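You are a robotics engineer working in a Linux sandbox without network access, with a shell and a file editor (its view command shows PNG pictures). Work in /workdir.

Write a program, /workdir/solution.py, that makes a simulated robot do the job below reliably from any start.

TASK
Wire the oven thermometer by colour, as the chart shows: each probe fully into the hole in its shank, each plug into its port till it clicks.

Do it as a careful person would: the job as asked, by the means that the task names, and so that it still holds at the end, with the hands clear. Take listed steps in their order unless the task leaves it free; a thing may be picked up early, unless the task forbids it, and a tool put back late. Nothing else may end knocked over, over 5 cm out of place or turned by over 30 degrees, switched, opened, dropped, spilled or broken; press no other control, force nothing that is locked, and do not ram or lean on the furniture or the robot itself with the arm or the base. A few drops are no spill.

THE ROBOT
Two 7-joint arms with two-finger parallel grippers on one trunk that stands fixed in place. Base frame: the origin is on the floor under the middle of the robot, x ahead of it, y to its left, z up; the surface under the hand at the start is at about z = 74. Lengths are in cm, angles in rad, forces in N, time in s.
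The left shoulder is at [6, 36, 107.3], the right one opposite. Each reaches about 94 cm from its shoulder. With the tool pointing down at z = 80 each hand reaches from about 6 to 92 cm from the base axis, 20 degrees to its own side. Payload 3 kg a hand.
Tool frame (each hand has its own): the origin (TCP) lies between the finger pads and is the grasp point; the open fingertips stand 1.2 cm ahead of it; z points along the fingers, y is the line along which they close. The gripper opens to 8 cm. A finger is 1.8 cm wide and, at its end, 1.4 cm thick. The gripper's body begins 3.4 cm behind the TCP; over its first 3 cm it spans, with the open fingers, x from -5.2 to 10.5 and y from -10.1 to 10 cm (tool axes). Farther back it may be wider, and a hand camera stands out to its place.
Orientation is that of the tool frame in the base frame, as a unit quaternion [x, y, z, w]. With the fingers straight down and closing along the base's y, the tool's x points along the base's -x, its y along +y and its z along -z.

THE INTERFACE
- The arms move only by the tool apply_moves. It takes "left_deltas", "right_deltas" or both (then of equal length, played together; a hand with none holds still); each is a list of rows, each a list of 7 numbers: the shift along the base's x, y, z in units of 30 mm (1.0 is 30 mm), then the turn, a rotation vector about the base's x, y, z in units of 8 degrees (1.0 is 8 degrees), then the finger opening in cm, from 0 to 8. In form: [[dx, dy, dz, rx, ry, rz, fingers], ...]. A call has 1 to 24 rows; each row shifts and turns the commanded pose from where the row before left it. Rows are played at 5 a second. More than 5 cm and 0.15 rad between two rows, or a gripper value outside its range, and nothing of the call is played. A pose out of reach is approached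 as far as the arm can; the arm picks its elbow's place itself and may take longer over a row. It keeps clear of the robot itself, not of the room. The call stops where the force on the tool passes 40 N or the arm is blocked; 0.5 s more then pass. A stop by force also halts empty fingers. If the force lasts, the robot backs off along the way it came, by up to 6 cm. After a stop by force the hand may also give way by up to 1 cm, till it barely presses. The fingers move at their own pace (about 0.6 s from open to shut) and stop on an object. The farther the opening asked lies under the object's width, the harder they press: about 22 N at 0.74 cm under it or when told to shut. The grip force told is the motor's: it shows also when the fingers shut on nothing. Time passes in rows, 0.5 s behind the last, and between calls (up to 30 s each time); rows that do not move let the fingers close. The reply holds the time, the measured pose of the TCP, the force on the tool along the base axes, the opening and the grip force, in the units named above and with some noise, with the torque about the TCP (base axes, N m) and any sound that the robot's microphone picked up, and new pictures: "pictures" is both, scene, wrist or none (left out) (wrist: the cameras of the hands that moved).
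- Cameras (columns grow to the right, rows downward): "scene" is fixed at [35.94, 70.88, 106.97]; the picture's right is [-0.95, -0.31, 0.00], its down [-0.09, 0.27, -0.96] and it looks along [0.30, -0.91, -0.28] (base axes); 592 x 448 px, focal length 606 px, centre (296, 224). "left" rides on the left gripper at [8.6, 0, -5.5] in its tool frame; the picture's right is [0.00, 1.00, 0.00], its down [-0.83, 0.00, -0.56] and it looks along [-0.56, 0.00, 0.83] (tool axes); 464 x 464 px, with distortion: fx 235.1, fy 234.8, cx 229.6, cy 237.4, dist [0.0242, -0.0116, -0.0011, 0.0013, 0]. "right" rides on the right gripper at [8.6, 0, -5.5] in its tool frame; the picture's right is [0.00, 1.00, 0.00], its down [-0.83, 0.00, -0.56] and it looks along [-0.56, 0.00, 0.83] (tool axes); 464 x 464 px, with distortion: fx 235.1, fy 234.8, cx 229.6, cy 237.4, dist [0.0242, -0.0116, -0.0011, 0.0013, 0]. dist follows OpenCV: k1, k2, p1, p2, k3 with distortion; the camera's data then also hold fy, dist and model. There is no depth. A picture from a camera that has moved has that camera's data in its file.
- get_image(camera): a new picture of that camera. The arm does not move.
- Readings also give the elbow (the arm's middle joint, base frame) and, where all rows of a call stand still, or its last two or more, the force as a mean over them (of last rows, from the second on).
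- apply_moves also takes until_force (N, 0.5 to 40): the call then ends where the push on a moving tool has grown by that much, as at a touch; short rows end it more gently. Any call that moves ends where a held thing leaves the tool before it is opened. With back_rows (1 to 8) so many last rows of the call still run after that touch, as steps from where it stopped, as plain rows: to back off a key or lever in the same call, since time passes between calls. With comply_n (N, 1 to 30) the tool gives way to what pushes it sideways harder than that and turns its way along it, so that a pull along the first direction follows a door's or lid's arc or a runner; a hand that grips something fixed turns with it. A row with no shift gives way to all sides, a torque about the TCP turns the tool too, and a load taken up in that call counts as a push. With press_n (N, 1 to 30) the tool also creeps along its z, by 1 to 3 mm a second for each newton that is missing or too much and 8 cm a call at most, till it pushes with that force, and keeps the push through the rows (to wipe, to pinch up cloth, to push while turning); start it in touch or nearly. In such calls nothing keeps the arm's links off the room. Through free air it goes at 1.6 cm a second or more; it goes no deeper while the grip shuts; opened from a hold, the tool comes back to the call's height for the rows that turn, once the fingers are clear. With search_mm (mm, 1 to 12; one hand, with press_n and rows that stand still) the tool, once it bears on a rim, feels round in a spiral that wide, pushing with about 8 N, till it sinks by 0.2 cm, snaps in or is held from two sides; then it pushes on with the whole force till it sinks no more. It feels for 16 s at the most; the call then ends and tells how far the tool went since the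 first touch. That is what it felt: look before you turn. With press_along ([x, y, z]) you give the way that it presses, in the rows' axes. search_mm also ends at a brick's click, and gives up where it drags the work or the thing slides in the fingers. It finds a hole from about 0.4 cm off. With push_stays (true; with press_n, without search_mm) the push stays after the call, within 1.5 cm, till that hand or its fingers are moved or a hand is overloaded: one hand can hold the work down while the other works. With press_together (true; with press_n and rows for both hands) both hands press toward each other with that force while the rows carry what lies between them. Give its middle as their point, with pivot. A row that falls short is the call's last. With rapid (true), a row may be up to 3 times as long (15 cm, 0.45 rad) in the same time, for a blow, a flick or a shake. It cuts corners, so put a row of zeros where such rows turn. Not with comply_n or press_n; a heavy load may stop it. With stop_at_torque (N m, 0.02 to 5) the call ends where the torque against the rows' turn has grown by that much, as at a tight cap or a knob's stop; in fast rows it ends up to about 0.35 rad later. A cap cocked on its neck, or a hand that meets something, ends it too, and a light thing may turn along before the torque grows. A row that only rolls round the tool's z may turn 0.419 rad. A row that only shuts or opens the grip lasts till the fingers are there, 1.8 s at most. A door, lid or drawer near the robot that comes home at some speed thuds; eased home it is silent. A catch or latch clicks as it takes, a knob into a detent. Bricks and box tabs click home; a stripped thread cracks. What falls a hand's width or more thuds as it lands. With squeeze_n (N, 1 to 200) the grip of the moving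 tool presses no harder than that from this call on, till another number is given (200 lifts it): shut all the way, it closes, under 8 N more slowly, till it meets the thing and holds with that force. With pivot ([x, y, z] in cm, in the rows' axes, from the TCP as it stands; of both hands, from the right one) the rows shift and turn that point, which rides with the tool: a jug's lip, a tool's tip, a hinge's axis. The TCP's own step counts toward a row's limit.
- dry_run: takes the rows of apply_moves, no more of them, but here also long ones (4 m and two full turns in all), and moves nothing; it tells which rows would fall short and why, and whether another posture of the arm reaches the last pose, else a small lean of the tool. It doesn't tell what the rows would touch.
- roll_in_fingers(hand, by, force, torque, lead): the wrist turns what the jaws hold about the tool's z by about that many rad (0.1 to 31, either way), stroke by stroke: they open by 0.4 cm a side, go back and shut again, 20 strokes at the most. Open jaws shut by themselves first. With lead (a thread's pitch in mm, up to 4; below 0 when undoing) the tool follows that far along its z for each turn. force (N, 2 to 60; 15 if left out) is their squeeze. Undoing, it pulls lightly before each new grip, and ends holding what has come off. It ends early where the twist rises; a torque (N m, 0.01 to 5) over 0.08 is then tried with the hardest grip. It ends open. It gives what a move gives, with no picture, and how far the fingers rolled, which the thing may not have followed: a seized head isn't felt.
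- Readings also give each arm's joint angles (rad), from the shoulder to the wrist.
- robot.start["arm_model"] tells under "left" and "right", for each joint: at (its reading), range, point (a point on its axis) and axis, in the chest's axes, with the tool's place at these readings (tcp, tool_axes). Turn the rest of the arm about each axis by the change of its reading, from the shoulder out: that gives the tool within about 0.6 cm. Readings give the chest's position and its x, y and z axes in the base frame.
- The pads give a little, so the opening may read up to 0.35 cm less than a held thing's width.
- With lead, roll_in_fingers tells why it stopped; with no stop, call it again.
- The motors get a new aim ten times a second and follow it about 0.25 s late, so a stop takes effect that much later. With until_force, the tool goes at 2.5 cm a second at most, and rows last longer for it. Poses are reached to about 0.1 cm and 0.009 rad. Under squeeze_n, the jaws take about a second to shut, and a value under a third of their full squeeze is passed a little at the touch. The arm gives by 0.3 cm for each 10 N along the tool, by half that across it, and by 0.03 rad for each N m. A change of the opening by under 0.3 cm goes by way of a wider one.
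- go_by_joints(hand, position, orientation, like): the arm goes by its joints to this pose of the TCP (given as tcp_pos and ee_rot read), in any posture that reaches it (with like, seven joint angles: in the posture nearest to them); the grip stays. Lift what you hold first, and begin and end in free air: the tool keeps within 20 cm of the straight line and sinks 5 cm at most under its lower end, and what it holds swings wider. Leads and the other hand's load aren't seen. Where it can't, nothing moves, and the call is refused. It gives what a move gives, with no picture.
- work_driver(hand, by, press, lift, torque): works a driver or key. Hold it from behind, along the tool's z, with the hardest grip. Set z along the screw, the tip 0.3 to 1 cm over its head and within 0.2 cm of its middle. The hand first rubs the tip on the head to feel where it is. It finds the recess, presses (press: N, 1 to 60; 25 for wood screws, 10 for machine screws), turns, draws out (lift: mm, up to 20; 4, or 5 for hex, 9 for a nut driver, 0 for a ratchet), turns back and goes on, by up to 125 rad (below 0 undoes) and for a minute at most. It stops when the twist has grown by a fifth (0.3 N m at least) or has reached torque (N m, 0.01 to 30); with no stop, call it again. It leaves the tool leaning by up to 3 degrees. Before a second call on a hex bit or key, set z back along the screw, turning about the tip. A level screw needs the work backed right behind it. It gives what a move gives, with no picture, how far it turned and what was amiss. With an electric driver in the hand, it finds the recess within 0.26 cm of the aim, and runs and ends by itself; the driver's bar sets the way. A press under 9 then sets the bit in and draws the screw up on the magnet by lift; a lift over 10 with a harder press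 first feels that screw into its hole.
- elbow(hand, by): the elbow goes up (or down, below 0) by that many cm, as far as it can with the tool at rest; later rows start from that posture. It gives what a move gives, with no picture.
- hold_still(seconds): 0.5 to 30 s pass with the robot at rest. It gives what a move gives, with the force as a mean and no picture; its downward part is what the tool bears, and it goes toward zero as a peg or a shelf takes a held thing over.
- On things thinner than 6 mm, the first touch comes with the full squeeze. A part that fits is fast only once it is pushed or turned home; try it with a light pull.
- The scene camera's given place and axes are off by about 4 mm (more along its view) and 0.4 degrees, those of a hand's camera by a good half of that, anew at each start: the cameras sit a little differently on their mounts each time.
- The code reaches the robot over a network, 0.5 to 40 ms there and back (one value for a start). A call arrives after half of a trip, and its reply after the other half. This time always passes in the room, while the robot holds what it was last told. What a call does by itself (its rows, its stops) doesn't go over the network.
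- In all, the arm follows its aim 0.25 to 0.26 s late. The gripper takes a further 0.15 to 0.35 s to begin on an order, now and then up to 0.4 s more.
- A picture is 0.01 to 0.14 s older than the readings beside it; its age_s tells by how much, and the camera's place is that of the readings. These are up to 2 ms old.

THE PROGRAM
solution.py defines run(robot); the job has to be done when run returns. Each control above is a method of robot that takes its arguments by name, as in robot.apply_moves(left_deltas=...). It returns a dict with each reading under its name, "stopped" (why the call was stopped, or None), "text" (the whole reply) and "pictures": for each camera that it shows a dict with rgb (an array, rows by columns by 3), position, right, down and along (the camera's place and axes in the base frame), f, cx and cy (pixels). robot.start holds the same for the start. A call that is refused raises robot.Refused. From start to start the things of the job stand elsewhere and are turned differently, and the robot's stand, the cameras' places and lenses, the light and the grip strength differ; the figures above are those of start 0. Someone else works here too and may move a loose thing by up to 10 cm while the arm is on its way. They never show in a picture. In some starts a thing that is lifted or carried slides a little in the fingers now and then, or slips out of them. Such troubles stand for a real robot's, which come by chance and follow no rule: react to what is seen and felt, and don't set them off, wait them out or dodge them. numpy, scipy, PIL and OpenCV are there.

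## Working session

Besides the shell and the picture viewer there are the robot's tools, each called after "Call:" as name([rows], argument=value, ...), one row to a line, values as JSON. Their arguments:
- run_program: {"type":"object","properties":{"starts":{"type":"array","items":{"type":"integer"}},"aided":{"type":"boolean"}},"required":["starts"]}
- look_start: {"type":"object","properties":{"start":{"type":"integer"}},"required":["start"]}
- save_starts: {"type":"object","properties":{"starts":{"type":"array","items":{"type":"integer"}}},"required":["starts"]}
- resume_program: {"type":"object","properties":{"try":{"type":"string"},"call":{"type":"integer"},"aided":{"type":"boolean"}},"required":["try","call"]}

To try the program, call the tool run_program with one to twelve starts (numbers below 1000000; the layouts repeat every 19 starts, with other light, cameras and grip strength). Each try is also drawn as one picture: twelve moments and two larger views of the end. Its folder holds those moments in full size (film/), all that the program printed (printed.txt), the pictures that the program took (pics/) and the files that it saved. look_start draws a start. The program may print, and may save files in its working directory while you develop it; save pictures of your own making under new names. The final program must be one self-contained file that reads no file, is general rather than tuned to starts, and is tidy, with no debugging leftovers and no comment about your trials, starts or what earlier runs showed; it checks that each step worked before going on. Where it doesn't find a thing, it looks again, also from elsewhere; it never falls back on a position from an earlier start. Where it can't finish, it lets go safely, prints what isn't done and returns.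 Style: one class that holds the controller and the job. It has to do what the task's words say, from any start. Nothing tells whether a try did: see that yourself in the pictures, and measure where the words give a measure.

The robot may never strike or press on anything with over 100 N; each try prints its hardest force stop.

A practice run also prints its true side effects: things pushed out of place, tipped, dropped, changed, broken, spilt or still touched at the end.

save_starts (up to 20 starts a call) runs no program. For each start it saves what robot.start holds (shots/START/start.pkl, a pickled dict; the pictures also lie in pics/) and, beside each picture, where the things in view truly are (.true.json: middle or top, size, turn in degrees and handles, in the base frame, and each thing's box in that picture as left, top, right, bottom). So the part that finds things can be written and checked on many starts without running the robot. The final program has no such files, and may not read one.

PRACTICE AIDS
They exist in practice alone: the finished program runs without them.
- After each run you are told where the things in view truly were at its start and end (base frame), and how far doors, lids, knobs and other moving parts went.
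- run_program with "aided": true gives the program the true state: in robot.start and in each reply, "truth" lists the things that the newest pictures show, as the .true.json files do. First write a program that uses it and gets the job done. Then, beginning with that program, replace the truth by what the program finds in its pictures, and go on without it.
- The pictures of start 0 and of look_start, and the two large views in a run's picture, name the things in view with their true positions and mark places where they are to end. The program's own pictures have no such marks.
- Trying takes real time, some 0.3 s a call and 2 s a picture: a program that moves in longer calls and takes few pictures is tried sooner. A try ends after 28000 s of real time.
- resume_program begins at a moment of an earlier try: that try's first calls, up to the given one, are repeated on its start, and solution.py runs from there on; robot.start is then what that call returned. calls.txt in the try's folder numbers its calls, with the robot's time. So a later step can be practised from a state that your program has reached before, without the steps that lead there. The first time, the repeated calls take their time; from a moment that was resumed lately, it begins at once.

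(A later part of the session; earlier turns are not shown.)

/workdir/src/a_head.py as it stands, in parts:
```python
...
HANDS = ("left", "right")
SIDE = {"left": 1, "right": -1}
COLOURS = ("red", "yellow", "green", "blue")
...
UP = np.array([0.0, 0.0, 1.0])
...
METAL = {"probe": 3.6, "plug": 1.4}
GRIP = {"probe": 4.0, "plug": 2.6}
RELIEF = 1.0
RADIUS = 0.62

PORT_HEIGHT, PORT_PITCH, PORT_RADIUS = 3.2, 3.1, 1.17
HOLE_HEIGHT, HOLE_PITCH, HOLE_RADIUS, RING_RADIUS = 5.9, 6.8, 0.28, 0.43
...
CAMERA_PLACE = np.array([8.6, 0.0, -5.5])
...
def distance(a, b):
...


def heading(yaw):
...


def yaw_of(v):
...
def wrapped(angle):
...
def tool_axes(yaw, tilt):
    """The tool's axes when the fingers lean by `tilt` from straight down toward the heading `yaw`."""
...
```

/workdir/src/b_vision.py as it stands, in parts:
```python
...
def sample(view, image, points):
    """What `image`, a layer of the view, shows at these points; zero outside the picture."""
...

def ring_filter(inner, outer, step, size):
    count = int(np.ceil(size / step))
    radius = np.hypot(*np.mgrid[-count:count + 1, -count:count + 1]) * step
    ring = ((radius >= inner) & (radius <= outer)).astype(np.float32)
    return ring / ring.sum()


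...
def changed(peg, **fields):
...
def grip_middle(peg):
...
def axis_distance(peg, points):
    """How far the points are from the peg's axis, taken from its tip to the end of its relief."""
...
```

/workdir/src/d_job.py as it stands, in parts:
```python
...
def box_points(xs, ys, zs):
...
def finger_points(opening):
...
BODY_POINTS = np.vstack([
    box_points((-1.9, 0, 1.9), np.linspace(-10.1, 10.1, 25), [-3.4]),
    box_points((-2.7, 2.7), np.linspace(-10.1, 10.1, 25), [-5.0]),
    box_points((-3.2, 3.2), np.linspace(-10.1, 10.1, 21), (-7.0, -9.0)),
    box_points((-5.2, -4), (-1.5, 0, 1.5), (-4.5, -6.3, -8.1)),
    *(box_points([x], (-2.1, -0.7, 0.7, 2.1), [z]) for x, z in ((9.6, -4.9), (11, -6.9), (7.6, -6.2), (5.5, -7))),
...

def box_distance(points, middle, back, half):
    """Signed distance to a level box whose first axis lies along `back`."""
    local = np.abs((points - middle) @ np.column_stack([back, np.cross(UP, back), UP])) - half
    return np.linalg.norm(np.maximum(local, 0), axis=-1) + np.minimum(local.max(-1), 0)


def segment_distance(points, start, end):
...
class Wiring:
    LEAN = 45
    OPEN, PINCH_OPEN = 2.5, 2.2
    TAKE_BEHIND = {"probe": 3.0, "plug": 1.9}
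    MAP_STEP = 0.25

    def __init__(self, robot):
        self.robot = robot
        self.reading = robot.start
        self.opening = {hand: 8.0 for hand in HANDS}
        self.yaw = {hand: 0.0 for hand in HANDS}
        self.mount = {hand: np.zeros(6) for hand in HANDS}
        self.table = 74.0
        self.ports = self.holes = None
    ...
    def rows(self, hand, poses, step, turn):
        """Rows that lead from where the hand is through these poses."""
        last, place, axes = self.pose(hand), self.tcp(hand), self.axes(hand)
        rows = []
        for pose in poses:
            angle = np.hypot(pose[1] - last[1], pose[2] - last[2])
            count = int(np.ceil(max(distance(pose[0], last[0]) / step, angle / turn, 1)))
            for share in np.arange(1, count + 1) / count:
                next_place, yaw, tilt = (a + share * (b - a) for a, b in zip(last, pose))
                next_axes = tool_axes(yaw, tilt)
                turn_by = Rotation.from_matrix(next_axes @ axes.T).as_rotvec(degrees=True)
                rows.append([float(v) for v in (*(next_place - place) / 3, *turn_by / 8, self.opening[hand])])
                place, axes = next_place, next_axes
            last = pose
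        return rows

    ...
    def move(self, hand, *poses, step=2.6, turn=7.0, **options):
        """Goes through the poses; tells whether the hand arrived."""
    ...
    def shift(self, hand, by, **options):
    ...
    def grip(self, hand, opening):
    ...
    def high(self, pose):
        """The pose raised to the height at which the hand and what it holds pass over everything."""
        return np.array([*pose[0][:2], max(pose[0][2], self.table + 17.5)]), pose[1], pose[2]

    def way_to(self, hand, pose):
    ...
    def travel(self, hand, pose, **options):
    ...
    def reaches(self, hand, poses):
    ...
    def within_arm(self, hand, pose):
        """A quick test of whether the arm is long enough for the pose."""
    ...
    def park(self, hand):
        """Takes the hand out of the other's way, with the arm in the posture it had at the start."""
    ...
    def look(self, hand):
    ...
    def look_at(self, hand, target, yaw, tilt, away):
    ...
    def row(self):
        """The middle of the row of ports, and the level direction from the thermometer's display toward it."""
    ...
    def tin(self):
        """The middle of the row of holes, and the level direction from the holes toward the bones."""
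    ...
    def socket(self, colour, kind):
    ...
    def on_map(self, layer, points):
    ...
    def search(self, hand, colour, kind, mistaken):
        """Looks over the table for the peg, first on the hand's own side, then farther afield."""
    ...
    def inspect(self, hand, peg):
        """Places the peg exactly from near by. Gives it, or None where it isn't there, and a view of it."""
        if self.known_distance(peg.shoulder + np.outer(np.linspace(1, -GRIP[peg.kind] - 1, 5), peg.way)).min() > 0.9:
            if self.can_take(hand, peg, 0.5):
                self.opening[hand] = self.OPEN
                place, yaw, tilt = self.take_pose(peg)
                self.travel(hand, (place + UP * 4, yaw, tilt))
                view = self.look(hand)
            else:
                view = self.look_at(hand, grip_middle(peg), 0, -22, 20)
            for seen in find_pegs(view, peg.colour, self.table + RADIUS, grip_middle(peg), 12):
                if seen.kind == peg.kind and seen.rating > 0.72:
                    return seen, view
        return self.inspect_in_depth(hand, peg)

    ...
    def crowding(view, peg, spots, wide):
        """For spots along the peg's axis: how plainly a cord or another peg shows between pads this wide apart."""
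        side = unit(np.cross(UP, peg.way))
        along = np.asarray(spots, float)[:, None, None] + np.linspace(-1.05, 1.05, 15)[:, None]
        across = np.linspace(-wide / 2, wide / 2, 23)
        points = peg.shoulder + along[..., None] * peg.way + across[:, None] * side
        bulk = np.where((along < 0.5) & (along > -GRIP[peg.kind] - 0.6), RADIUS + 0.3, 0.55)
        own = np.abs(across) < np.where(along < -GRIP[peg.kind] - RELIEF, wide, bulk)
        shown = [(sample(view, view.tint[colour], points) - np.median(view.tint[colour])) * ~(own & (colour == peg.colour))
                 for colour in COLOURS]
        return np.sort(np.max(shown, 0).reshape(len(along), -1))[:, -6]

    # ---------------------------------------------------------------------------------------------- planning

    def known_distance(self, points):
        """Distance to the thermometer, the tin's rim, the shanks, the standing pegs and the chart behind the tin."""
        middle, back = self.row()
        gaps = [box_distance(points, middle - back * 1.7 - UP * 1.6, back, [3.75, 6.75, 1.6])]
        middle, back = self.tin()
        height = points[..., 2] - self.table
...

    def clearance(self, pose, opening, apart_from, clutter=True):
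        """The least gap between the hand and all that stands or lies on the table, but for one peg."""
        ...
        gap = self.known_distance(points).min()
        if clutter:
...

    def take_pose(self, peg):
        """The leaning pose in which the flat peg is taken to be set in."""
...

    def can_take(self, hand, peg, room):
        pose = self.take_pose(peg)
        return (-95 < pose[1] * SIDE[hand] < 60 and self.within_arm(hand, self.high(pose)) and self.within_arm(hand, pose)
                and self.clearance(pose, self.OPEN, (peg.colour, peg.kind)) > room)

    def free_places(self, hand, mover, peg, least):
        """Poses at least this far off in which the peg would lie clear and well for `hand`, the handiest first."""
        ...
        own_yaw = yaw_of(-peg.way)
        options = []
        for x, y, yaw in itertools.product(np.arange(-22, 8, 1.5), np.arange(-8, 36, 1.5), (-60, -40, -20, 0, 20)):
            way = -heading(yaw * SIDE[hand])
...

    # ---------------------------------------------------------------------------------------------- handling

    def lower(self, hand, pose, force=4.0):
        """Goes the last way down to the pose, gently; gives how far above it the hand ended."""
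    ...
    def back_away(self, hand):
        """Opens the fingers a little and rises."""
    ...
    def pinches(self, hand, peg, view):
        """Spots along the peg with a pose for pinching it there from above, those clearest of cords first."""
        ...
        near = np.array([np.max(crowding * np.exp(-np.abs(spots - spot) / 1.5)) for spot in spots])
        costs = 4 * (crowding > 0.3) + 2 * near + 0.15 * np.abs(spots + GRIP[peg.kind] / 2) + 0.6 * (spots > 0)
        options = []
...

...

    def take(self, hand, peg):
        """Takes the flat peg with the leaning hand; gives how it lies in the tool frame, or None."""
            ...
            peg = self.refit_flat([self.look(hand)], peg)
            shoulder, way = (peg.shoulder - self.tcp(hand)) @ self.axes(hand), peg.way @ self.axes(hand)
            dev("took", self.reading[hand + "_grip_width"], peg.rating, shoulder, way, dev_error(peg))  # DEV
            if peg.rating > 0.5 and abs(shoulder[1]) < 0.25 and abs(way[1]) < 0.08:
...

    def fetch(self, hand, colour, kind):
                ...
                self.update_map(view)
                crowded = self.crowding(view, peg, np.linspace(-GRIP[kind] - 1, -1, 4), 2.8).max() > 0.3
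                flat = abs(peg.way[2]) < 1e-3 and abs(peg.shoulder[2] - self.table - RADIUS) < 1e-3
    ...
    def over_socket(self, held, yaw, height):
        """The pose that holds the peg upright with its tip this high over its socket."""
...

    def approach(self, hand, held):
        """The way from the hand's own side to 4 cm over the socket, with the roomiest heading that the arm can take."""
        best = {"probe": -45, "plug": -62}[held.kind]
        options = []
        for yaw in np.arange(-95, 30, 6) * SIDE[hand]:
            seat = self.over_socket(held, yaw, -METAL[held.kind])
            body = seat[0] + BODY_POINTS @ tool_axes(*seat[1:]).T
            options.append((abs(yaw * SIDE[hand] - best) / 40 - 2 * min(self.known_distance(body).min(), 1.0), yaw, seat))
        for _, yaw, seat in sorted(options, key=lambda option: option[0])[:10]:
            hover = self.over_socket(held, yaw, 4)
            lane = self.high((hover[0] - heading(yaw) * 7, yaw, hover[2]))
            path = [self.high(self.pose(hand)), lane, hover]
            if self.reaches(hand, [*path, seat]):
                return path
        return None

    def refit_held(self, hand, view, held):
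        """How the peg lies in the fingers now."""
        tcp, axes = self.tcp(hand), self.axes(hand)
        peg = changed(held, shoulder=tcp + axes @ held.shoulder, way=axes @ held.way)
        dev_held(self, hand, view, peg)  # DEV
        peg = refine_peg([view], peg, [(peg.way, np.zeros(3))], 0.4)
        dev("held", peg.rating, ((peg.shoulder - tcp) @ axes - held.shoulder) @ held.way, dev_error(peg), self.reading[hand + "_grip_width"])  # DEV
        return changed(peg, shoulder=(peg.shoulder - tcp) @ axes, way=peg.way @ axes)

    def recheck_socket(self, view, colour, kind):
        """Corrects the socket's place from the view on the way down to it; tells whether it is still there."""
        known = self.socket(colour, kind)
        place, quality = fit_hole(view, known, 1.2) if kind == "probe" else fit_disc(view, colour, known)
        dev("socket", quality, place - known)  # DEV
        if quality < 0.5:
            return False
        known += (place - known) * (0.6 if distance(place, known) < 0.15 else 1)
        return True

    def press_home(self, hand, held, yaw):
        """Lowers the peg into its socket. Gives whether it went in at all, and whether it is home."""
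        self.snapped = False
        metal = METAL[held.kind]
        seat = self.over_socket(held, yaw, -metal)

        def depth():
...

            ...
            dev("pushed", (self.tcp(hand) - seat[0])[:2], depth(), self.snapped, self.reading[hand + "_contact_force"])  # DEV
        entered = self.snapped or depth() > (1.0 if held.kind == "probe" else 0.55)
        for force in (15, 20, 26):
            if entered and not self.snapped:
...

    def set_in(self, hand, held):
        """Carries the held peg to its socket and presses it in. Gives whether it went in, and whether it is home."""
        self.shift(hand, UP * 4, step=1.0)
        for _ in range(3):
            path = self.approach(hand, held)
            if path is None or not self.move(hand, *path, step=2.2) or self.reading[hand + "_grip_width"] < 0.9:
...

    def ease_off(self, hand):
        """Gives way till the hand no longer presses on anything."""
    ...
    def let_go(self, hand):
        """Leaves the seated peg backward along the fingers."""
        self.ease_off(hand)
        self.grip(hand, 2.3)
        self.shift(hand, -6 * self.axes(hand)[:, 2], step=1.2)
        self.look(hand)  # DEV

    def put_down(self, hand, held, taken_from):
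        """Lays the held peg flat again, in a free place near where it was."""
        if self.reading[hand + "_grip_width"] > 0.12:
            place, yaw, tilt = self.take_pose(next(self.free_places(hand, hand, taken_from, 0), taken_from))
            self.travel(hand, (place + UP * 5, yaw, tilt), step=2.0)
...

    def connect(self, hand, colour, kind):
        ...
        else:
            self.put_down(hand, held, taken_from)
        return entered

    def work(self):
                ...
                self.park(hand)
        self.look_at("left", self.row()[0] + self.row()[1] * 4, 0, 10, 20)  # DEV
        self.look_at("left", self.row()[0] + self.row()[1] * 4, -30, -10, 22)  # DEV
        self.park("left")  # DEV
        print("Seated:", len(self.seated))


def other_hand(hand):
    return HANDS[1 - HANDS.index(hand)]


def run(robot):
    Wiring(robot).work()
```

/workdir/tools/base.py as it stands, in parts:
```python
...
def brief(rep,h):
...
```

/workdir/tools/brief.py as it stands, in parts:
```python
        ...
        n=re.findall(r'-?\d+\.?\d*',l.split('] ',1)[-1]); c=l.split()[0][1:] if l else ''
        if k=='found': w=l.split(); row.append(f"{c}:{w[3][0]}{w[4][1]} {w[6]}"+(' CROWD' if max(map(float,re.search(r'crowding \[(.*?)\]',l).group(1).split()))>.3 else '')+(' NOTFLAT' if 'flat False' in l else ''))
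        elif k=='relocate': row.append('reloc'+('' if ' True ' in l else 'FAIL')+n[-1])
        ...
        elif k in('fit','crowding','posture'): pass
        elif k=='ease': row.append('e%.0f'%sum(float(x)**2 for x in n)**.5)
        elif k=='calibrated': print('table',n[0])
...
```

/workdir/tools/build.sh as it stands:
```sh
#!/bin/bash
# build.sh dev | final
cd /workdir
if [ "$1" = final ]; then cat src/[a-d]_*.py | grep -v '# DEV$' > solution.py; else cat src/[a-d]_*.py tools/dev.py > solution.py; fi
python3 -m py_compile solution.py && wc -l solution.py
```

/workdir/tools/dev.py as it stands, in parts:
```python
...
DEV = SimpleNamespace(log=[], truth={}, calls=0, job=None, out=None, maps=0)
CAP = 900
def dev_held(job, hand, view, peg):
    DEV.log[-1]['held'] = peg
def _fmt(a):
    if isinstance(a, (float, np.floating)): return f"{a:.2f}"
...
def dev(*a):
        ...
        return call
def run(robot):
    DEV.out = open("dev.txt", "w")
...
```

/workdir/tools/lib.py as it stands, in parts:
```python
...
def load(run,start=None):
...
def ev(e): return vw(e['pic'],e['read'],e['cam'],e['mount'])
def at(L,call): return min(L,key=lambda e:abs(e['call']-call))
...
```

```bash
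cd /workdir && python3 - <<'E'
p='src/d_job.py'; s=open(p).read()
def rep(a,b,new):
    global s
    i=s.index(a); j=s.index(b,i); s=s[:i]+new+s[j:]
def sub(a,b):
    global s
    assert s.count(a)==1,(a,s.count(a)); s=s.replace(a,b)

rep("        shown = [(sample(view, view.tint[colour], points) - np.median","    # ---------------------------------------------------------------------------------------------- planning",
'''        seen = sample(view, cv2.erode(view.seen, np.ones((7, 7), np.uint8)), points) > 0.5
        shown = [(sample(view, thin_tint(view, colour, peg.shoulder), points)) * (seen & ~(own & (colour == peg.colour)))
                 for colour in COLOURS]
        return np.sort(np.max(shown, 0).reshape(len(along), -1))[:, -6]

''')
rep("    def clearance(self","    def take_pose(",
'''    def clearance(self, pose, opening, peg, clutter=True, carried=()):
        """The least gap between the hand, with the points that it carries, and all on the table but this peg."""
        points = pose[0] + np.vstack([finger_points(opening), BODY_POINTS, *carried]) @ tool_axes(pose[1], pose[2]).T
        gap = self.known_distance(points).min()
        if clutter:
            over = np.maximum(points[:, 2] - self.table - 3.3, 0)
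            gap = min(gap, np.hypot(self.on_map(self.clutter_gap, points), over).min())
        for key, other in self.lying.items():
            if key != (peg.colour, peg.kind):
                gap = min(gap, axis_distance(other, points).min() - RADIUS + 0.3)
        return gap

    def room_between(self, start, end, held):
        """The least gap on the straight way between two poses, with a peg in the fingers."""
        carried = held.shoulder + np.outer(np.linspace(-GRIP[held.kind] - RELIEF, METAL[held.kind], 8), held.way)
        return min(self.clearance(between(start, end, share), 2 * RADIUS, held, carried=carried)
                   for share in np.linspace(0, 1, 12))

''')
sub("self.clearance(pose, self.OPEN, (peg.colour, peg.kind)) > room","self.clearance(pose, self.OPEN, peg) > room")
sub("""        return (-95 < pose[1] * SIDE[hand] < 60""","""        return (-100 < pose[1] * SIDE[hand] < 60""")
rep("    def free_places(","    # ---------------------------------------------------------------------------------------------- handling",
'''    def strain(self, plug, tail):
        """How much a move of the plug's tail to this place risks pulling at a shank that its cord has caught on."""
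        hole, back = self.holes[plug.colour], self.tin()[1]
        now = plug.shoulder - plug.way * (GRIP["plug"] + RELIEF)
        risks = []
        for other in self.holes.values():
            if distance(other, hole) < 1.5 * HOLE_PITCH and distance(other, now) < distance(hole, now) + 0.1:
                for catch in (other, other + back * 9 - UP * 3):
                    free = CORD - 3 - distance(catch, hole + UP * 5)
                    before, after = distance(catch, now), distance(catch, tail)
                    risks.append(0.25 * max(0, after - before) + 1.5 * max(0, after - max(before, free)))
        return max(risks)

    def free_places(self, hand, mover, peg, least):
        """For each heading, the handiest pose at least this far off in which the peg lies clear and well for `hand`."""
        middle = self.row()[0]
        length = GRIP[peg.kind] + RELIEF
        tail = peg.shoulder - peg.way * length
        anchor = tail - peg.way * 10
        tethered = peg.kind == "plug" and (peg.colour, "probe") in self.seated
        others = [grip_middle(other) for key, other in self.lying.items() if key != (peg.colour, peg.kind)]
        bed = box_points(np.arange(-length - 1, METAL[peg.kind] + 0.5, 0.8), (-1.2, 0, 1.2), [0])
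        places = []
        for yaw in (-75, -55, -35, -15, 5, 25):
            way = -heading(yaw * SIDE[hand])
            spread = bed @ np.array([way, np.cross(UP, way), UP])
            options = []
            for x, y in itertools.product(np.arange(-24, 8, 1.5), np.arange(-8, 36, 1.5)):
                shoulder = np.array([middle[0] + x, middle[1] + y * SIDE[hand], self.table + RADIUS])
                rear = shoulder - way * length
                gap = min(self.on_map(layer, shoulder + spread).min() for layer in (self.cord_gap, self.clutter_gap))
                if gap > 0.2 and distance(shoulder, peg.shoulder) > least:
                    cost = 0.2 * distance(rear, tail) + 0.3 * max(0, 10 - distance(rear, anchor)) + 3 * max(0, 1 - gap)
                    cost += (abs(wrapped(yaw_of(way) - yaw_of(rear - anchor))) / 35) ** 2 + 0.3 * max(0, 38 - shoulder[0])
                    cost += sum(3 * max(0, 1 - segment_distance(other, tail, rear) / 3) for other in others)
                    cost += self.strain(peg, rear) + 0.2 * max(0, 11 - y) if tethered else 0.6 * max(0, 13 - y)
                    options.append((cost, changed(peg, shoulder=shoulder, way=way)))
            places += itertools.islice(
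                ((cost, place) for cost, place in sorted(options, key=lambda option: option[0])
                 if self.known_distance(place.shoulder + spread).min() > 1
                 and self.within_arm(mover, (place.shoulder, 0, 0)) and self.can_take(hand, place, 1.2)), 1)
        return sorted(places, key=lambda option: option[0])

''')
rep("        options = []\n        for (spot, cost), half_turns","    def take(self, hand, peg):",
'''        best = {}
        for (spot, cost), half_turns, tilt in itertools.product(zip(spots, costs), (-2, -1, 0, 1, 2), (0, 20, -20)):
            place = peg.shoulder + peg.way * spot
            reach = 1.2 * np.cos(np.radians(tilt)) + 0.9 * abs(np.sin(np.radians(tilt)))
            place[2] = max(place[2] - 0.36 - abs(tilt) / 120, self.table + 0.1) + reach
            pose = place, yaw_of(-peg.way) + 180 * half_turns, tilt
            if wrist_turns_to(hand, pose[1]) and self.within_arm(hand, pose):
                gap = self.clearance(pose, self.PINCH_OPEN, peg, clutter=False)
                cost += abs(pose[1]) / 120 + abs(tilt) / 30 + 6 * max(0, 0.7 - gap)
                if cost < best.get((half_turns, tilt), [np.inf])[0]:
                    best[half_turns, tilt] = cost, spot, pose
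        return list(best.values())

    def relocate(self, hand, mover, peg, view, least):
        """`mover` pinches the peg from above and lays it down well for `hand`; gives where it should lie, or None."""
        plans = []
        for (effort, spot, pose), (cost, place), turns in itertools.product(
                self.pinches(mover, peg, view), self.free_places(hand, mover, peg, least), (0, -1, 1)):
            turn = wrapped(yaw_of(place.way) - yaw_of(peg.way)) + 360 * turns
            above = (pose[0] - peg.shoulder - peg.way * spot)[2] + 0.06
            down = place.shoulder + place.way * spot + UP * above, pose[1] + turn, pose[2]
            if abs(turn) < 240 and wrist_turns_to(mover, down[1]):
                plans.append((effort + cost + abs(down[1]) / 120 + abs(turn) / 120, pose, down, place))
        for _, pose, down, place in sorted(plans, key=lambda plan: plan[0])[:12]:
            if self.reaches(mover, [*self.way_to(mover, pose), at_height(down, down[0][2] + 4), down]):
                break
        else:
            dev("no plan", len(plans))  # DEV
            return None
        self.opening[mover] = self.PINCH_OPEN
        self.travel(mover, at_height(pose, pose[0][2] + 4))
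        laid = self.lower(mover, pose) < 0.3 and self.grip(mover, 0.0) > 0.12
        dev("relocate", (pose[0] - peg.shoulder) @ peg.way, pose, down, laid, self.reading[mover + "_grip_width"])  # DEV
        if laid:
            held = in_tool(peg, pose[0], tool_axes(pose[1], pose[2]))
            for lift, room in ((1.8, 0.5), (4, 1.2), (7, 1.5), (11, 2), (16, 0)):
                over = [at_height(end, pose[0][2] + lift) for end in (pose, down)]
                if self.room_between(*over, held) > room:
                    break
            dev("lift", lift)  # DEV
            self.move(mover, *over, at_height(down, min(over[1][0][2], down[0][2] + 3)), step=1.2)
            laid = self.reading[mover + "_grip_width"] > 0.12 and self.lower(mover, down, 3.0) < 1
        self.back_away(mover)
        return place if laid else None

''')
sub('''            shoulder, way = (peg.shoulder - self.tcp(hand)) @ self.axes(hand), peg.way @ self.axes(hand)
''','''            held = in_tool(peg, self.tcp(hand), self.axes(hand))
            shoulder, way = held.shoulder, held.way
''')
rep("    def approach(self","    def refit_held(",
'''    def approach(self, hand, held):
        """The lowest clear way to over the socket from the hand's own side, with the roomiest heading in reach."""
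        best = {"probe": -45, "plug": -62}[held.kind]
        options = []
        for yaw in np.arange(-95, 30, 6) * SIDE[hand]:
            seat = self.over_socket(held, yaw, -METAL[held.kind])
            body = seat[0] + BODY_POINTS @ tool_axes(*seat[1:]).T
            options.append((abs(yaw * SIDE[hand] - best) / 40 - 2 * min(self.known_distance(body).min(), 1.0), yaw, seat))
        for _, yaw, seat in sorted(options, key=lambda option: option[0])[:10]:
            hover = self.over_socket(held, yaw, self.HOVER)
            for height in np.linspace(hover[0][2] + 0.5, max(hover[0][2] + 0.5, self.table + 17.5), 4):
                path = [at_height(self.pose(hand), height), at_height((hover[0] - heading(yaw) * 5, *hover[1:]), height)]
                if self.room_between(*path, held) > 2:
                    break
            if self.reaches(hand, [*path, hover, seat]):
                dev("carry", height - self.table)  # DEV
                return [*path, hover]
        return None

    def draw_out(self, hand, held):
        """Lifts the peg a little; draws a probe forward, out from under any cord that lies across its own."""
        start = at_height(self.pose(hand), self.tcp(hand)[2] + 1.8)
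        ends = [(start[0] - heading(start[1]) * far, *start[1:]) for far in (7, 5, 3) if held.kind == "probe"]
        clear = (end for end in ends if self.within_arm(hand, self.high(end)) and self.room_between(start, end, held) > 0.5)
        self.move(hand, start, *itertools.islice(clear, 1), step=1.0)

    def watch(self, watcher, held):
        """Brings the other hand's camera to where it sees the peg over its socket from the side."""
        target = self.socket(held.colour, held.kind) + UP * (self.HOVER + METAL[held.kind])
        rise = np.radians({"probe": 22, "plug": 13}[held.kind])
        self.opening[watcher] = 8.0
        for yaw in np.array([-55, -45, -68, -35]) * SIDE[watcher]:
            eye = target + 26 * (UP * np.sin(rise) - heading(yaw) * np.cos(rise))
            pose = eye - tool_axes(yaw, 22) @ CAMERA_PLACE, yaw, 22
            if self.within_arm(watcher, pose) and self.travel(watcher, pose):
                return True
        return False

''')
sub('''        entered = self.snapped or depth() > (1.0 if held.kind == "probe" else 0.55)
''','''        entered = self.snapped or (1.0 if held.kind == "probe" else 0.55) < depth() < metal + 0.5
''')
sub('''        self.shift(hand, UP * 4, step=1.0)
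        for _ in range(3):
            path''','''        self.draw_out(hand, held)
        self.watch(other_hand(hand), held)
        self.look(other_hand(hand))  # DEV
        for _ in range(3):
            path''')
sub('''            view = self.look(hand)
            held = self.refit_held(hand, view, held)
''','''            view = self.look(hand)
            held = self.refit_held(hand, view, held)
            self.look(other_hand(hand))  # DEV
            dev_watch(self, hand, held)  # DEV
''')
sub('''        self.ease_off(hand)
        self.grip(hand, 2.3)
        self.shift(hand, -6 * self.axes(hand)[:, 2], step=1.2)
        self.look(hand)  # DEV
''','''        self.ease_off(hand)
        self.grip(hand, 2.3)
        self.shift(hand, -6 * self.axes(hand)[:, 2], step=1.2)
        self.look(other_hand(hand))  # DEV
''')
sub('''            self.put_down(hand, held, taken_from)
        return entered''','''            self.put_down(hand, held, taken_from)
        self.park(other_hand(hand))
        return entered''')
sub("self.take_pose(next(self.free_places(hand, hand, taken_from, 0), taken_from))","self.take_pose([*self.free_places(hand, hand, taken_from, 0), (0, taken_from)][0][1])")
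sub("    MAP_STEP = 0.25\n","    HOVER = 4.0\n    MAP_STEP = 0.25\n")
sub('''                next_place, yaw, tilt = (a + share * (b - a) for a, b in zip(last, pose))''','''                next_place, yaw, tilt = between(last, pose, share)''')
sub('''        return np.array([*pose[0][:2], max(pose[0][2], self.table + 17.5)]), pose[1], pose[2]''','''        return at_height(pose, max(pose[0][2], self.table + 17.5))''')
sub('''def box_distance(''','''def other_hand(hand):
    return HANDS[1 - HANDS.index(hand)]


def wrist_turns_to(hand, yaw):
    return -185 < yaw * SIDE[hand] < 90


def between(start, end, share):
    """A pose is the TCP's place, its yaw and its tilt."""
    return tuple(a + share * (b - a) for a, b in zip(start, end))


def at_height(pose, height):
    return np.array([*pose[0][:2], height]), pose[1], pose[2]


def in_tool(peg, tcp, axes):
    return changed(peg, shoulder=(peg.shoulder - tcp) @ axes, way=peg.way @ axes)


def box_distance(''')
sub('''def other_hand(hand):
    return HANDS[1 - HANDS.index(hand)]


def run(''','def run(')
s=s.replace('''        self.look_at("left", self.row()[0] + self.row()[1] * 4, 0, 10, 20)  # DEV
        self.look_at("left", self.row()[0] + self.row()[1] * 4, -30, -10, 22)  # DEV
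''','''        self.look_at("left", self.row()[0] + self.row()[1] * 4 + UP * 2, 0, 20, 22)  # DEV
''')
open(p,'w').write(s)

p='src/a_head.py'; s=open(p).read()
sub("RADIUS = 0.62\n","RADIUS = 0.62\nCORD = 42.0\n"); open(p,'w').write(s)
p='src/b_vision.py'; s=open(p).read()
sub("def ring_filter(",'''def thin_tint(view, colour, near):
    """How strongly each pixel shows something of this colour that is no wider than a peg near this place."""
    size = int(1.8 * view.focal[0] / distance(view.eye, near)) | 1
    tint = np.maximum(view.tint[colour], 0.3 if colour == "blue" else 0)
    return cv2.morphologyEx(tint, cv2.MORPH_TOPHAT, np.ones((size, size), np.uint8))


def ring_filter('''); open(p,'w').write(s)
p='tools/dev.py'; s=open(p).read()
sub("def _fmt(a):",'''def dev_watch(job, hand, held):
    tcp, axes = job.tcp(hand), job.axes(hand)
    DEV.log[-1]['watch'] = changed(held, shoulder=tcp + axes @ held.shoulder, way=axes @ held.way)
def _fmt(a):'''); open(p,'w').write(s)
p='tools/brief.py'; s=open(p).read()
sub("elif k=='ease':","elif k in('lift','carry'): row.append(k[0].upper()+'%.0f'%float(n[0]))\n        elif k=='ease':"); open(p,'w').write(s)
E
tools/build.sh dev; python3 - <<'E'
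exec(open('/workdir/tools/lib.py').read())
exec(open('/workdir/src/d_job.py').read())
import re
R=[]
for d in sorted(glob.glob('/workdir/runs/00[78]_*')):
    L=pickle.load(open(d+'/log.pkl','rb')); run,s=int(d.split('/')[-1][:3]),int(d.split('start')[-1])
    for l in open(d+'/dev.txt'):
        if ' found ' in l:
            c=int(l.split()[0][1:]); w=l.split()
            if s==11 and 125<c<590: continue
            sh=np.array(re.search(r'\[([^\]]*)\] (-?[\d.]+) err',l[12:]).group(1).split(),float); yaw=float(re.search(r'\] (-?[\d.]+) err',l).group(1))
            e=at(L,c)
            peg=SimpleNamespace(colour=w[3],kind=w[4],shoulder=sh,way=-heading(yaw))
            old=max(map(float,re.search(r'crowding \[(.*?)\]',l).group(1).split()))
            new=Wiring.crowding(ev(e),peg,np.linspace(-GRIP[peg.kind]-1,-1,4),2.8).max()
            R.append((round(float(new),2),old,s,c,w[3][0]+w[4][1]))
R.sort(reverse=True); print(len(R),R[:28])
E
```

```text
1259 solution.py
200 [(1.0, 1.0, 2, 33, 'yr'), (0.99, 0.99, 2, 176, 'yl'), (0.96, 0.96, 2, 163, 'yl'), (0.87, 0.87, 12, 182, 'yl'), (0.7, 0.7, 11, 33, 'yr'), (0.64, 0.94, 0, 114, 'gr'), (0.64, 0.9, 5, 230, 'gl'), (0.64, 0.63, 11, 594, 'yl'), (0.54, 0.85, 0, 102, 'gr'), (0.33, 0.36, 3, 161, 'yl'), (0.28, 0.27, 9, 114, 'gr'), (0.25, 0.35, 3, 174, 'yl'), (0.22, 0.21, 9, 126, 'gr'), (0.18, 0.19, 3, 294, 'gl'), (0.17, 0.17, 9, 280, 'gl'), (0.17, 0.17, 6, 89, 'gr'), (0.17, 0.11, 10, 104, 'gr'), (0.16, 0.11, 0, 257, 'gl'), (0.15, 0.13, 0, 279, 'bl'), (0.15, 0.12, 0, 245, 'gl'), (0.15, 0.09, 0, 126, 'gr'), (0.14, 0.14, 4, 100, 'gr'), (0.14, 0.07, 10, 202, 'gl'), (0.13, 0.13, 3, 104, 'gr'), (0.13, 0.13, 0, 165, 'br'), (0.12, 0.11, 2, 102, 'gr'), (0.12, 0.08, 12, 125, 'gr'), (0.11, 0.12, 6, 186, 'gl')]
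```

```bash
cd /workdir && sed -i 's/4 \* (crowding > 0.3)/4 * (crowding > 0.4)/; s/2.8).max() > 0.3/2.8).max() > 0.4/' src/d_job.py && sed -i 's/group(1).split()))>.3/group(1).split()))>.4/' tools/brief.py && sed -i 's/CAP = 900/CAP = 1100/' tools/dev.py && tools/build.sh dev
```

```text
1259 solution.py
```

Call:
run_program(starts=[3,14,11,12,9,2], aided=true)

```text
start 3: the program ran to its end; ended at 633 s after 359 calls; force stops 3, the hardest at 54 N; side effects: none; picture: runs/009_start3/film.png
truly, at the start (base frame, cm): red probe lead middle [68.5, 28.4, 74.3]; red plug middle [55.9, 36.1, 74.6], turned 66.0 degrees; red probe middle [55.9, 31.6, 74.6], turned 70.0 degrees; yellow probe lead middle [59.4, 24.1, 74.3]; yellow plug middle [44.9, 21.9, 74.6], turned 105.0 degrees; yellow probe middle [47.5, 18.5, 74.6], turned 106.0 degrees; green probe lead middle [64.2, -4.1, 77.5]; green plug middle [52.1, -10.5, 74.6], turned 126.0 degrees; green probe middle [55.7, -12.8, 74.6], turned 126.0 degrees; blue probe lead middle [58.7, -23.0, 74.2]; blue plug middle [44.4, -26.5, 74.6], turned 111.0 degrees; blue probe middle [47.3, -29.7, 74.6], turned 111.0 degrees; red tomato half middle [58.5, 45.3, 75.7], turned 90.0 degrees; yellow tomato half middle [65.1, 45.3, 75.7], turned 90.0 degrees; goat cheese round middle [71.8, 45.3, 75.7], turned -120.0 degrees; yellow tomato half middle [58.5, 52.1, 75.7], turned 90.0 degrees
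truly, at the end (base frame, cm): red probe lead middle [67.2, 8.7, 81.5]; red plug middle [59.4, 5.8, 78.3], turned -64.0 degrees; red probe middle [72.1, 10.0, 80.9], turned 87.0 degrees; yellow probe lead middle [69.7, 8.7, 80.2]; yellow plug middle [59.7, 2.7, 78.4], turned 28.0 degrees; yellow probe middle [71.7, 3.3, 80.6], turned 43.0 degrees; green probe lead middle [67.7, 3.5, 82.0]; green plug middle [60.0, -0.4, 78.3], turned 125.0 degrees; green probe middle [71.1, -3.6, 80.6], turned 136.0 degrees; blue probe lead middle [64.6, -5.2, 80.6]; blue plug middle [60.3, -3.4, 78.3], turned 66.0 degrees; blue probe middle [70.5, -10.4, 80.6], turned 136.0 degrees; red tomato half middle [58.5, 45.3, 75.7], turned 90.0 degrees; yellow tomato half middle [65.1, 45.3, 75.7], turned 90.0 degrees; yellow tomato half middle [58.5, 52.1, 75.7], turned 90.0 degrees; goat cheese round middle [71.8, 45.3, 75.7], turned -120.0 degrees
Seated: 8

start 14: the program ran to its end; ended at 566 s after 320 calls; force stops 0; side effects: raw shank yellow tipped; picture: runs/009_start14/film.png
truly, at the start (base frame, cm): red probe lead middle [55.9, 20.6, 74.2]; red plug middle [44.9, 30.4, 74.6], turned 56.0 degrees; red probe middle [43.9, 26.2, 74.6], turned 56.0 degrees; yellow probe lead middle [63.8, 16.4, 74.3]; yellow plug middle [49.5, 18.2, 74.6], turned 82.0 degrees; yellow probe middle [50.6, 14.0, 74.6], turned 82.0 degrees; green probe lead middle [52.3, -12.2, 74.2]; green plug middle [39.0, -10.0, 74.6], turned 121.0 degrees; green probe middle [42.4, -12.6, 74.6], turned 121.0 degrees; blue probe lead middle [57.8, -30.9, 74.2]; blue plug middle [43.8, -26.3, 74.6], turned 79.0 degrees; blue probe middle [44.6, -30.6, 74.6], turned 79.0 degrees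; red-tied lamb shank middle [68.2, 9.2, 77.2], turned 2.0 degrees; red tomato half middle [53.5, 45.3, 75.7], turned 90.0 degrees; yellow tomato half middle [60.1, 45.3, 75.7], turned 90.0 degrees; blue-tied lamb shank middle [68.8, -11.2, 77.2], turned 2.0 degrees
truly, at the end (base frame, cm): red probe lead middle [63.1, 10.4, 80.0]; red plug middle [53.2, 4.4, 78.3], turned -64.0 degrees; red probe middle [64.9, 9.0, 80.6], turned 43.0 degrees; yellow probe lead middle [63.6, 6.5, 80.7]; yellow plug middle [53.8, 1.4, 78.4], turned -3.0 degrees; yellow probe middle [63.6, 3.7, 77.6], turned 74.0 degrees; green probe lead middle [64.0, -5.7, 81.2]; green plug middle [54.3, -1.7, 78.4], turned 92.0 degrees; green probe middle [65.6, -4.9, 80.6], turned 137.0 degrees; blue probe lead middle [63.8, -9.3, 81.6]; blue plug middle [54.9, -4.7, 78.3], turned 65.0 degrees; blue probe middle [65.7, -11.4, 80.6], turned 136.0 degrees; red tomato half middle [53.5, 45.3, 75.7], turned 90.0 degrees; yellow tomato half middle [60.1, 45.3, 75.7], turned 90.0 degrees; goat cheese round middle [66.8, 45.3, 75.7], turned -120.0 degrees; yellow tomato half middle [53.5, 52.1, 75.7], turned 90.0 degrees
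Seated: 8

start 11: the program ran to its end; ended at 556 s after 321 calls; force stops 0; side effects: none; picture: runs/009_start11/film.png
truly, at the start (base frame, cm): red probe lead middle [53.4, 22.8, 74.2]; red plug middle [41.7, 21.5, 74.6], turned 68.0 degrees; red probe middle [41.7, 17.2, 74.6], turned 68.0 degrees; yellow probe lead middle [68.0, 23.8, 74.2]; yellow plug middle [53.3, 25.2, 74.6], turned 92.0 degrees; yellow probe middle [55.1, 21.2, 74.6], turned 92.0 degrees; green probe lead middle [52.3, -12.4, 74.2]; green plug middle [39.4, -5.3, 74.6], turned 86.0 degrees; green probe middle [40.7, -9.4, 74.6], turned 86.0 degrees; blue probe lead middle [56.9, -34.5, 74.2]; blue plug middle [44.0, -27.3, 74.6], turned 68.0 degrees; blue probe middle [44.0, -31.6, 74.6], turned 68.0 degrees; red-tied lamb shank middle [69.1, 9.7, 77.2], turned -3.0 degrees; blue-tied lamb shank middle [67.9, -10.7, 77.2], turned -3.0 degrees; yellow-tied lamb shank middle [68.7, 2.9, 77.2], turned -3.0 degrees; oven thermometer middle [52.0, -1.1, 75.6], turned -94.0 degrees
truly, at the end (base frame, cm): red probe lead middle [59.5, 11.6, 79.5]; red plug middle [54.1, 3.3, 78.4], turned 25.0 degrees; red probe middle [64.0, 9.1, 80.6], turned 68.0 degrees; yellow probe lead middle [64.9, 6.5, 80.9]; yellow plug middle [53.8, 0.2, 78.3], turned 23.0 degrees; yellow probe middle [65.4, 3.0, 80.6], turned 43.0 degrees; green probe lead middle [63.2, -3.3, 82.2]; green plug middle [53.6, -2.8, 78.3], turned -24.0 degrees; green probe middle [65.1, -3.8, 80.6], turned 136.0 degrees; blue probe lead middle [63.1, -11.6, 80.1]; blue plug middle [53.4, -5.9, 78.3], turned 5.0 degrees; blue probe middle [64.8, -10.5, 80.6], turned 137.0 degrees; red tomato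 half middle [53.5, 45.3, 75.7], turned 90.0 degrees; yellow tomato half middle [60.1, 45.3, 75.7], turned 90.0 degrees; red-tied lamb shank middle [66.9, 10.3, 77.2], turned 21.0 degrees; goat cheese round middle [66.8, 45.3, 75.7], turned -120.0 degrees
Seated: 8

start 12: the program ran to its end; ended at 571 s after 325 calls; force stops 0; side effects: none; picture: runs/009_start12/film.png
truly, at the start (base frame, cm): red probe lead middle [58.9, 29.8, 74.2]; red plug middle [44.4, 32.2, 74.6], turned 88.0 degrees; red probe middle [45.9, 28.2, 74.6], turned 88.0 degrees; yellow probe lead middle [71.9, 24.5, 74.2]; yellow plug middle [57.2, 25.7, 74.6], turned 93.0 degrees; yellow probe middle [59.0, 21.8, 74.6], turned 93.0 degrees; green probe lead middle [57.9, -5.7, 74.2]; green plug middle [45.1, 1.5, 74.6], turned 85.0 degrees; green probe middle [46.3, -2.6, 74.6], turned 85.0 degrees; blue probe lead middle [66.4, -13.9, 74.2]; blue plug middle [51.7, -14.9, 74.6], turned 121.0 degrees; blue probe middle [55.1, -17.5, 74.6], turned 121.0 degrees; blue-tied lamb shank middle [74.3, -4.1, 77.2], turned 0.0 degrees; red-tied lamb shank middle [74.3, 16.3, 77.2], turned 0.0 degrees; oven thermometer middle [58.7, 4.2, 75.6], turned -82.0 degrees; green-tied lamb shank middle [74.3, 2.7, 77.2], turned 0.0 degrees
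truly, at the end (base frame, cm): red probe lead middle [67.4, 16.0, 79.5]; red plug middle [59.7, 9.1, 78.3], turned -65.0 degrees; red probe middle [71.2, 16.3, 80.6], turned 44.0 degrees; yellow probe lead middle [66.3, 8.5, 80.0]; yellow plug middle [60.2, 6.0, 78.3], turned -66.0 degrees; yellow probe middle [71.1, 9.4, 81.0], turned 43.0 degrees; green probe lead middle [68.5, -0.1, 81.0]; green plug middle [60.6, 3.0, 78.4], turned 66.0 degrees; green probe middle [71.0, 2.6, 80.6], turned 137.0 degrees; blue probe lead middle [71.1, -5.5, 80.4]; blue plug middle [61.0, -0.1, 78.3], turned 154.0 degrees; blue probe middle [71.2, -4.2, 80.6], turned 136.0 degrees; green tea towel middle [43.8, -49.1, 76.0], its own corners [[44.5, -34.9, 74.1], [36.2, -48.8, 74.1], [53.3, -57.8, 74.1], [47.0, -41.0, 74.3]], 23% lying open; goat cheese round middle [71.8, 50.3, 75.7], turned -120.0 degrees; red-tied lamb shank middle [74.3, 16.3, 77.2], turned -1.0 degrees; slate board middle [68.5, 53.7, 74.3], turned -90.0 degrees
Seated: 8

start 9: the program ran to its end; ended at 640 s after 365 calls; force stops 0; side effects: none; picture: runs/009_start9/film.png
truly, at the start (base frame, cm): red probe lead middle [76.8, 25.2, 74.2]; red plug middle [62.0, 25.5, 74.6], turned 96.0 degrees; red probe middle [64.1, 21.6, 74.6], turned 96.0 degrees; yellow probe lead middle [66.6, 13.4, 74.2]; yellow plug middle [53.7, 17.1, 74.6], turned 61.0 degrees; yellow probe middle [53.2, 12.9, 74.6], turned 61.0 degrees; green probe lead middle [59.4, -18.5, 74.3]; green plug middle [46.9, -14.0, 74.6], turned 120.0 degrees; green probe middle [50.3, -16.7, 74.6], turned 120.0 degrees; blue probe lead middle [60.9, -37.6, 74.2]; blue plug middle [48.8, -29.9, 74.6], turned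 55.0 degrees; blue probe middle [47.8, -34.1, 74.6], turned 55.0 degrees; red-tied lamb shank middle [68.8, 6.5, 77.2], turned 1.0 degrees; oven thermometer middle [53.0, -3.3, 75.6], turned -87.0 degrees; blue-tied lamb shank middle [69.2, -13.9, 77.2], turned 1.0 degrees; yellow-tied lamb shank middle [68.9, -0.3, 77.2], turned 1.0 degrees
truly, at the end (base frame, cm): red probe lead middle [65.5, 7.1, 80.7]; red plug middle [54.4, 1.5, 78.3], turned -2.0 degrees; red probe middle [65.6, 6.5, 80.6], turned 44.0 degrees; yellow probe lead middle [64.6, 4.8, 80.6]; yellow plug middle [54.6, -1.6, 78.3], turned 25.0 degrees; yellow probe middle [65.8, -0.3, 80.6], turned 44.0 degrees; green probe lead middle [64.3, -11.0, 82.1]; green plug middle [54.8, -4.7, 78.3], turned 153.0 degrees; green probe middle [65.9, -7.2, 80.6], turned 139.0 degrees; blue probe lead middle [64.7, -14.1, 80.6]; blue plug middle [55.0, -7.8, 78.3], turned 5.0 degrees; blue probe middle [66.0, -14.1, 80.6], turned 134.0 degrees; goat cheese round middle [66.8, 40.3, 75.7], turned -120.0 degrees; slate board middle [63.5, 43.7, 74.3], turned -90.0 degrees; blue-tied lamb shank middle [69.1, -13.7, 77.2], turned 5.0 degrees; red-tied lamb shank middle [68.7, 6.5, 77.2], turned -1.0 degrees
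Seated: 8

start 2: the program ran to its end; ended at 622 s after 341 calls; force stops 1, the hardest at 40 N; side effects: none; picture: runs/009_start2/film.png
truly, at the start (base frame, cm): red probe lead middle [56.5, 25.4, 74.5]; red plug middle [43.8, 31.5, 74.6], turned 64.0 degrees; red probe middle [43.5, 27.2, 74.6], turned 64.0 degrees; yellow probe lead middle [68.1, 36.1, 74.2]; yellow plug middle [54.2, 31.3, 74.6], turned 116.0 degrees; yellow probe middle [57.4, 28.4, 74.6], turned 116.0 degrees; green probe lead middle [56.6, -14.3, 74.2]; green plug middle [41.9, -15.2, 74.6], turned 101.0 degrees; green probe middle [44.2, -18.8, 74.6], turned 101.0 degrees; blue probe lead middle [68.4, -24.2, 74.2]; blue plug middle [54.9, -18.1, 74.6], turned 73.0 degrees; blue probe middle [55.3, -22.4, 74.6], turned 73.0 degrees; blue-tied lamb shank middle [69.5, -4.9, 77.2], turned 1.0 degrees; red-tied lamb shank middle [69.1, 15.5, 77.2], turned 1.0 degrees; green-tied lamb shank middle [69.4, 1.9, 77.2], turned 1.0 degrees; red tomato half middle [53.5, 50.3, 75.7], turned 90.0 degrees
truly, at the end (base frame, cm): red probe lead middle [66.1, 16.9, 80.0]; red plug middle [56.0, 13.2, 78.3], turned -94.0 degrees; red probe middle [65.9, 15.5, 80.6], turned 43.0 degrees; yellow probe lead middle [66.6, 13.7, 82.9]; yellow plug middle [56.1, 10.0, 78.3], turned 23.0 degrees; yellow probe middle [66.0, 8.6, 80.6], turned 44.0 degrees; green probe lead middle [60.5, 4.9, 80.8]; green plug middle [56.2, 7.0, 78.3], turned 55.0 degrees; green probe middle [66.2, 1.7, 80.6], turned 137.0 degrees; blue probe lead middle [66.0, -2.9, 82.0]; blue plug middle [56.4, 3.8, 78.3], turned 57.0 degrees; blue probe middle [66.2, -5.1, 80.6], turned 137.0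 degrees; yellow tomato half middle [60.1, 50.3, 75.7], turned 90.0 degrees; goat cheese round middle [66.8, 50.3, 75.7], turned -120.0 degrees; slate board middle [63.5, 53.7, 74.3], turned -90.0 degrees; blue-tied lamb shank middle [69.3, -4.7, 77.2], turned 6.0 degrees
Seated: 8
```

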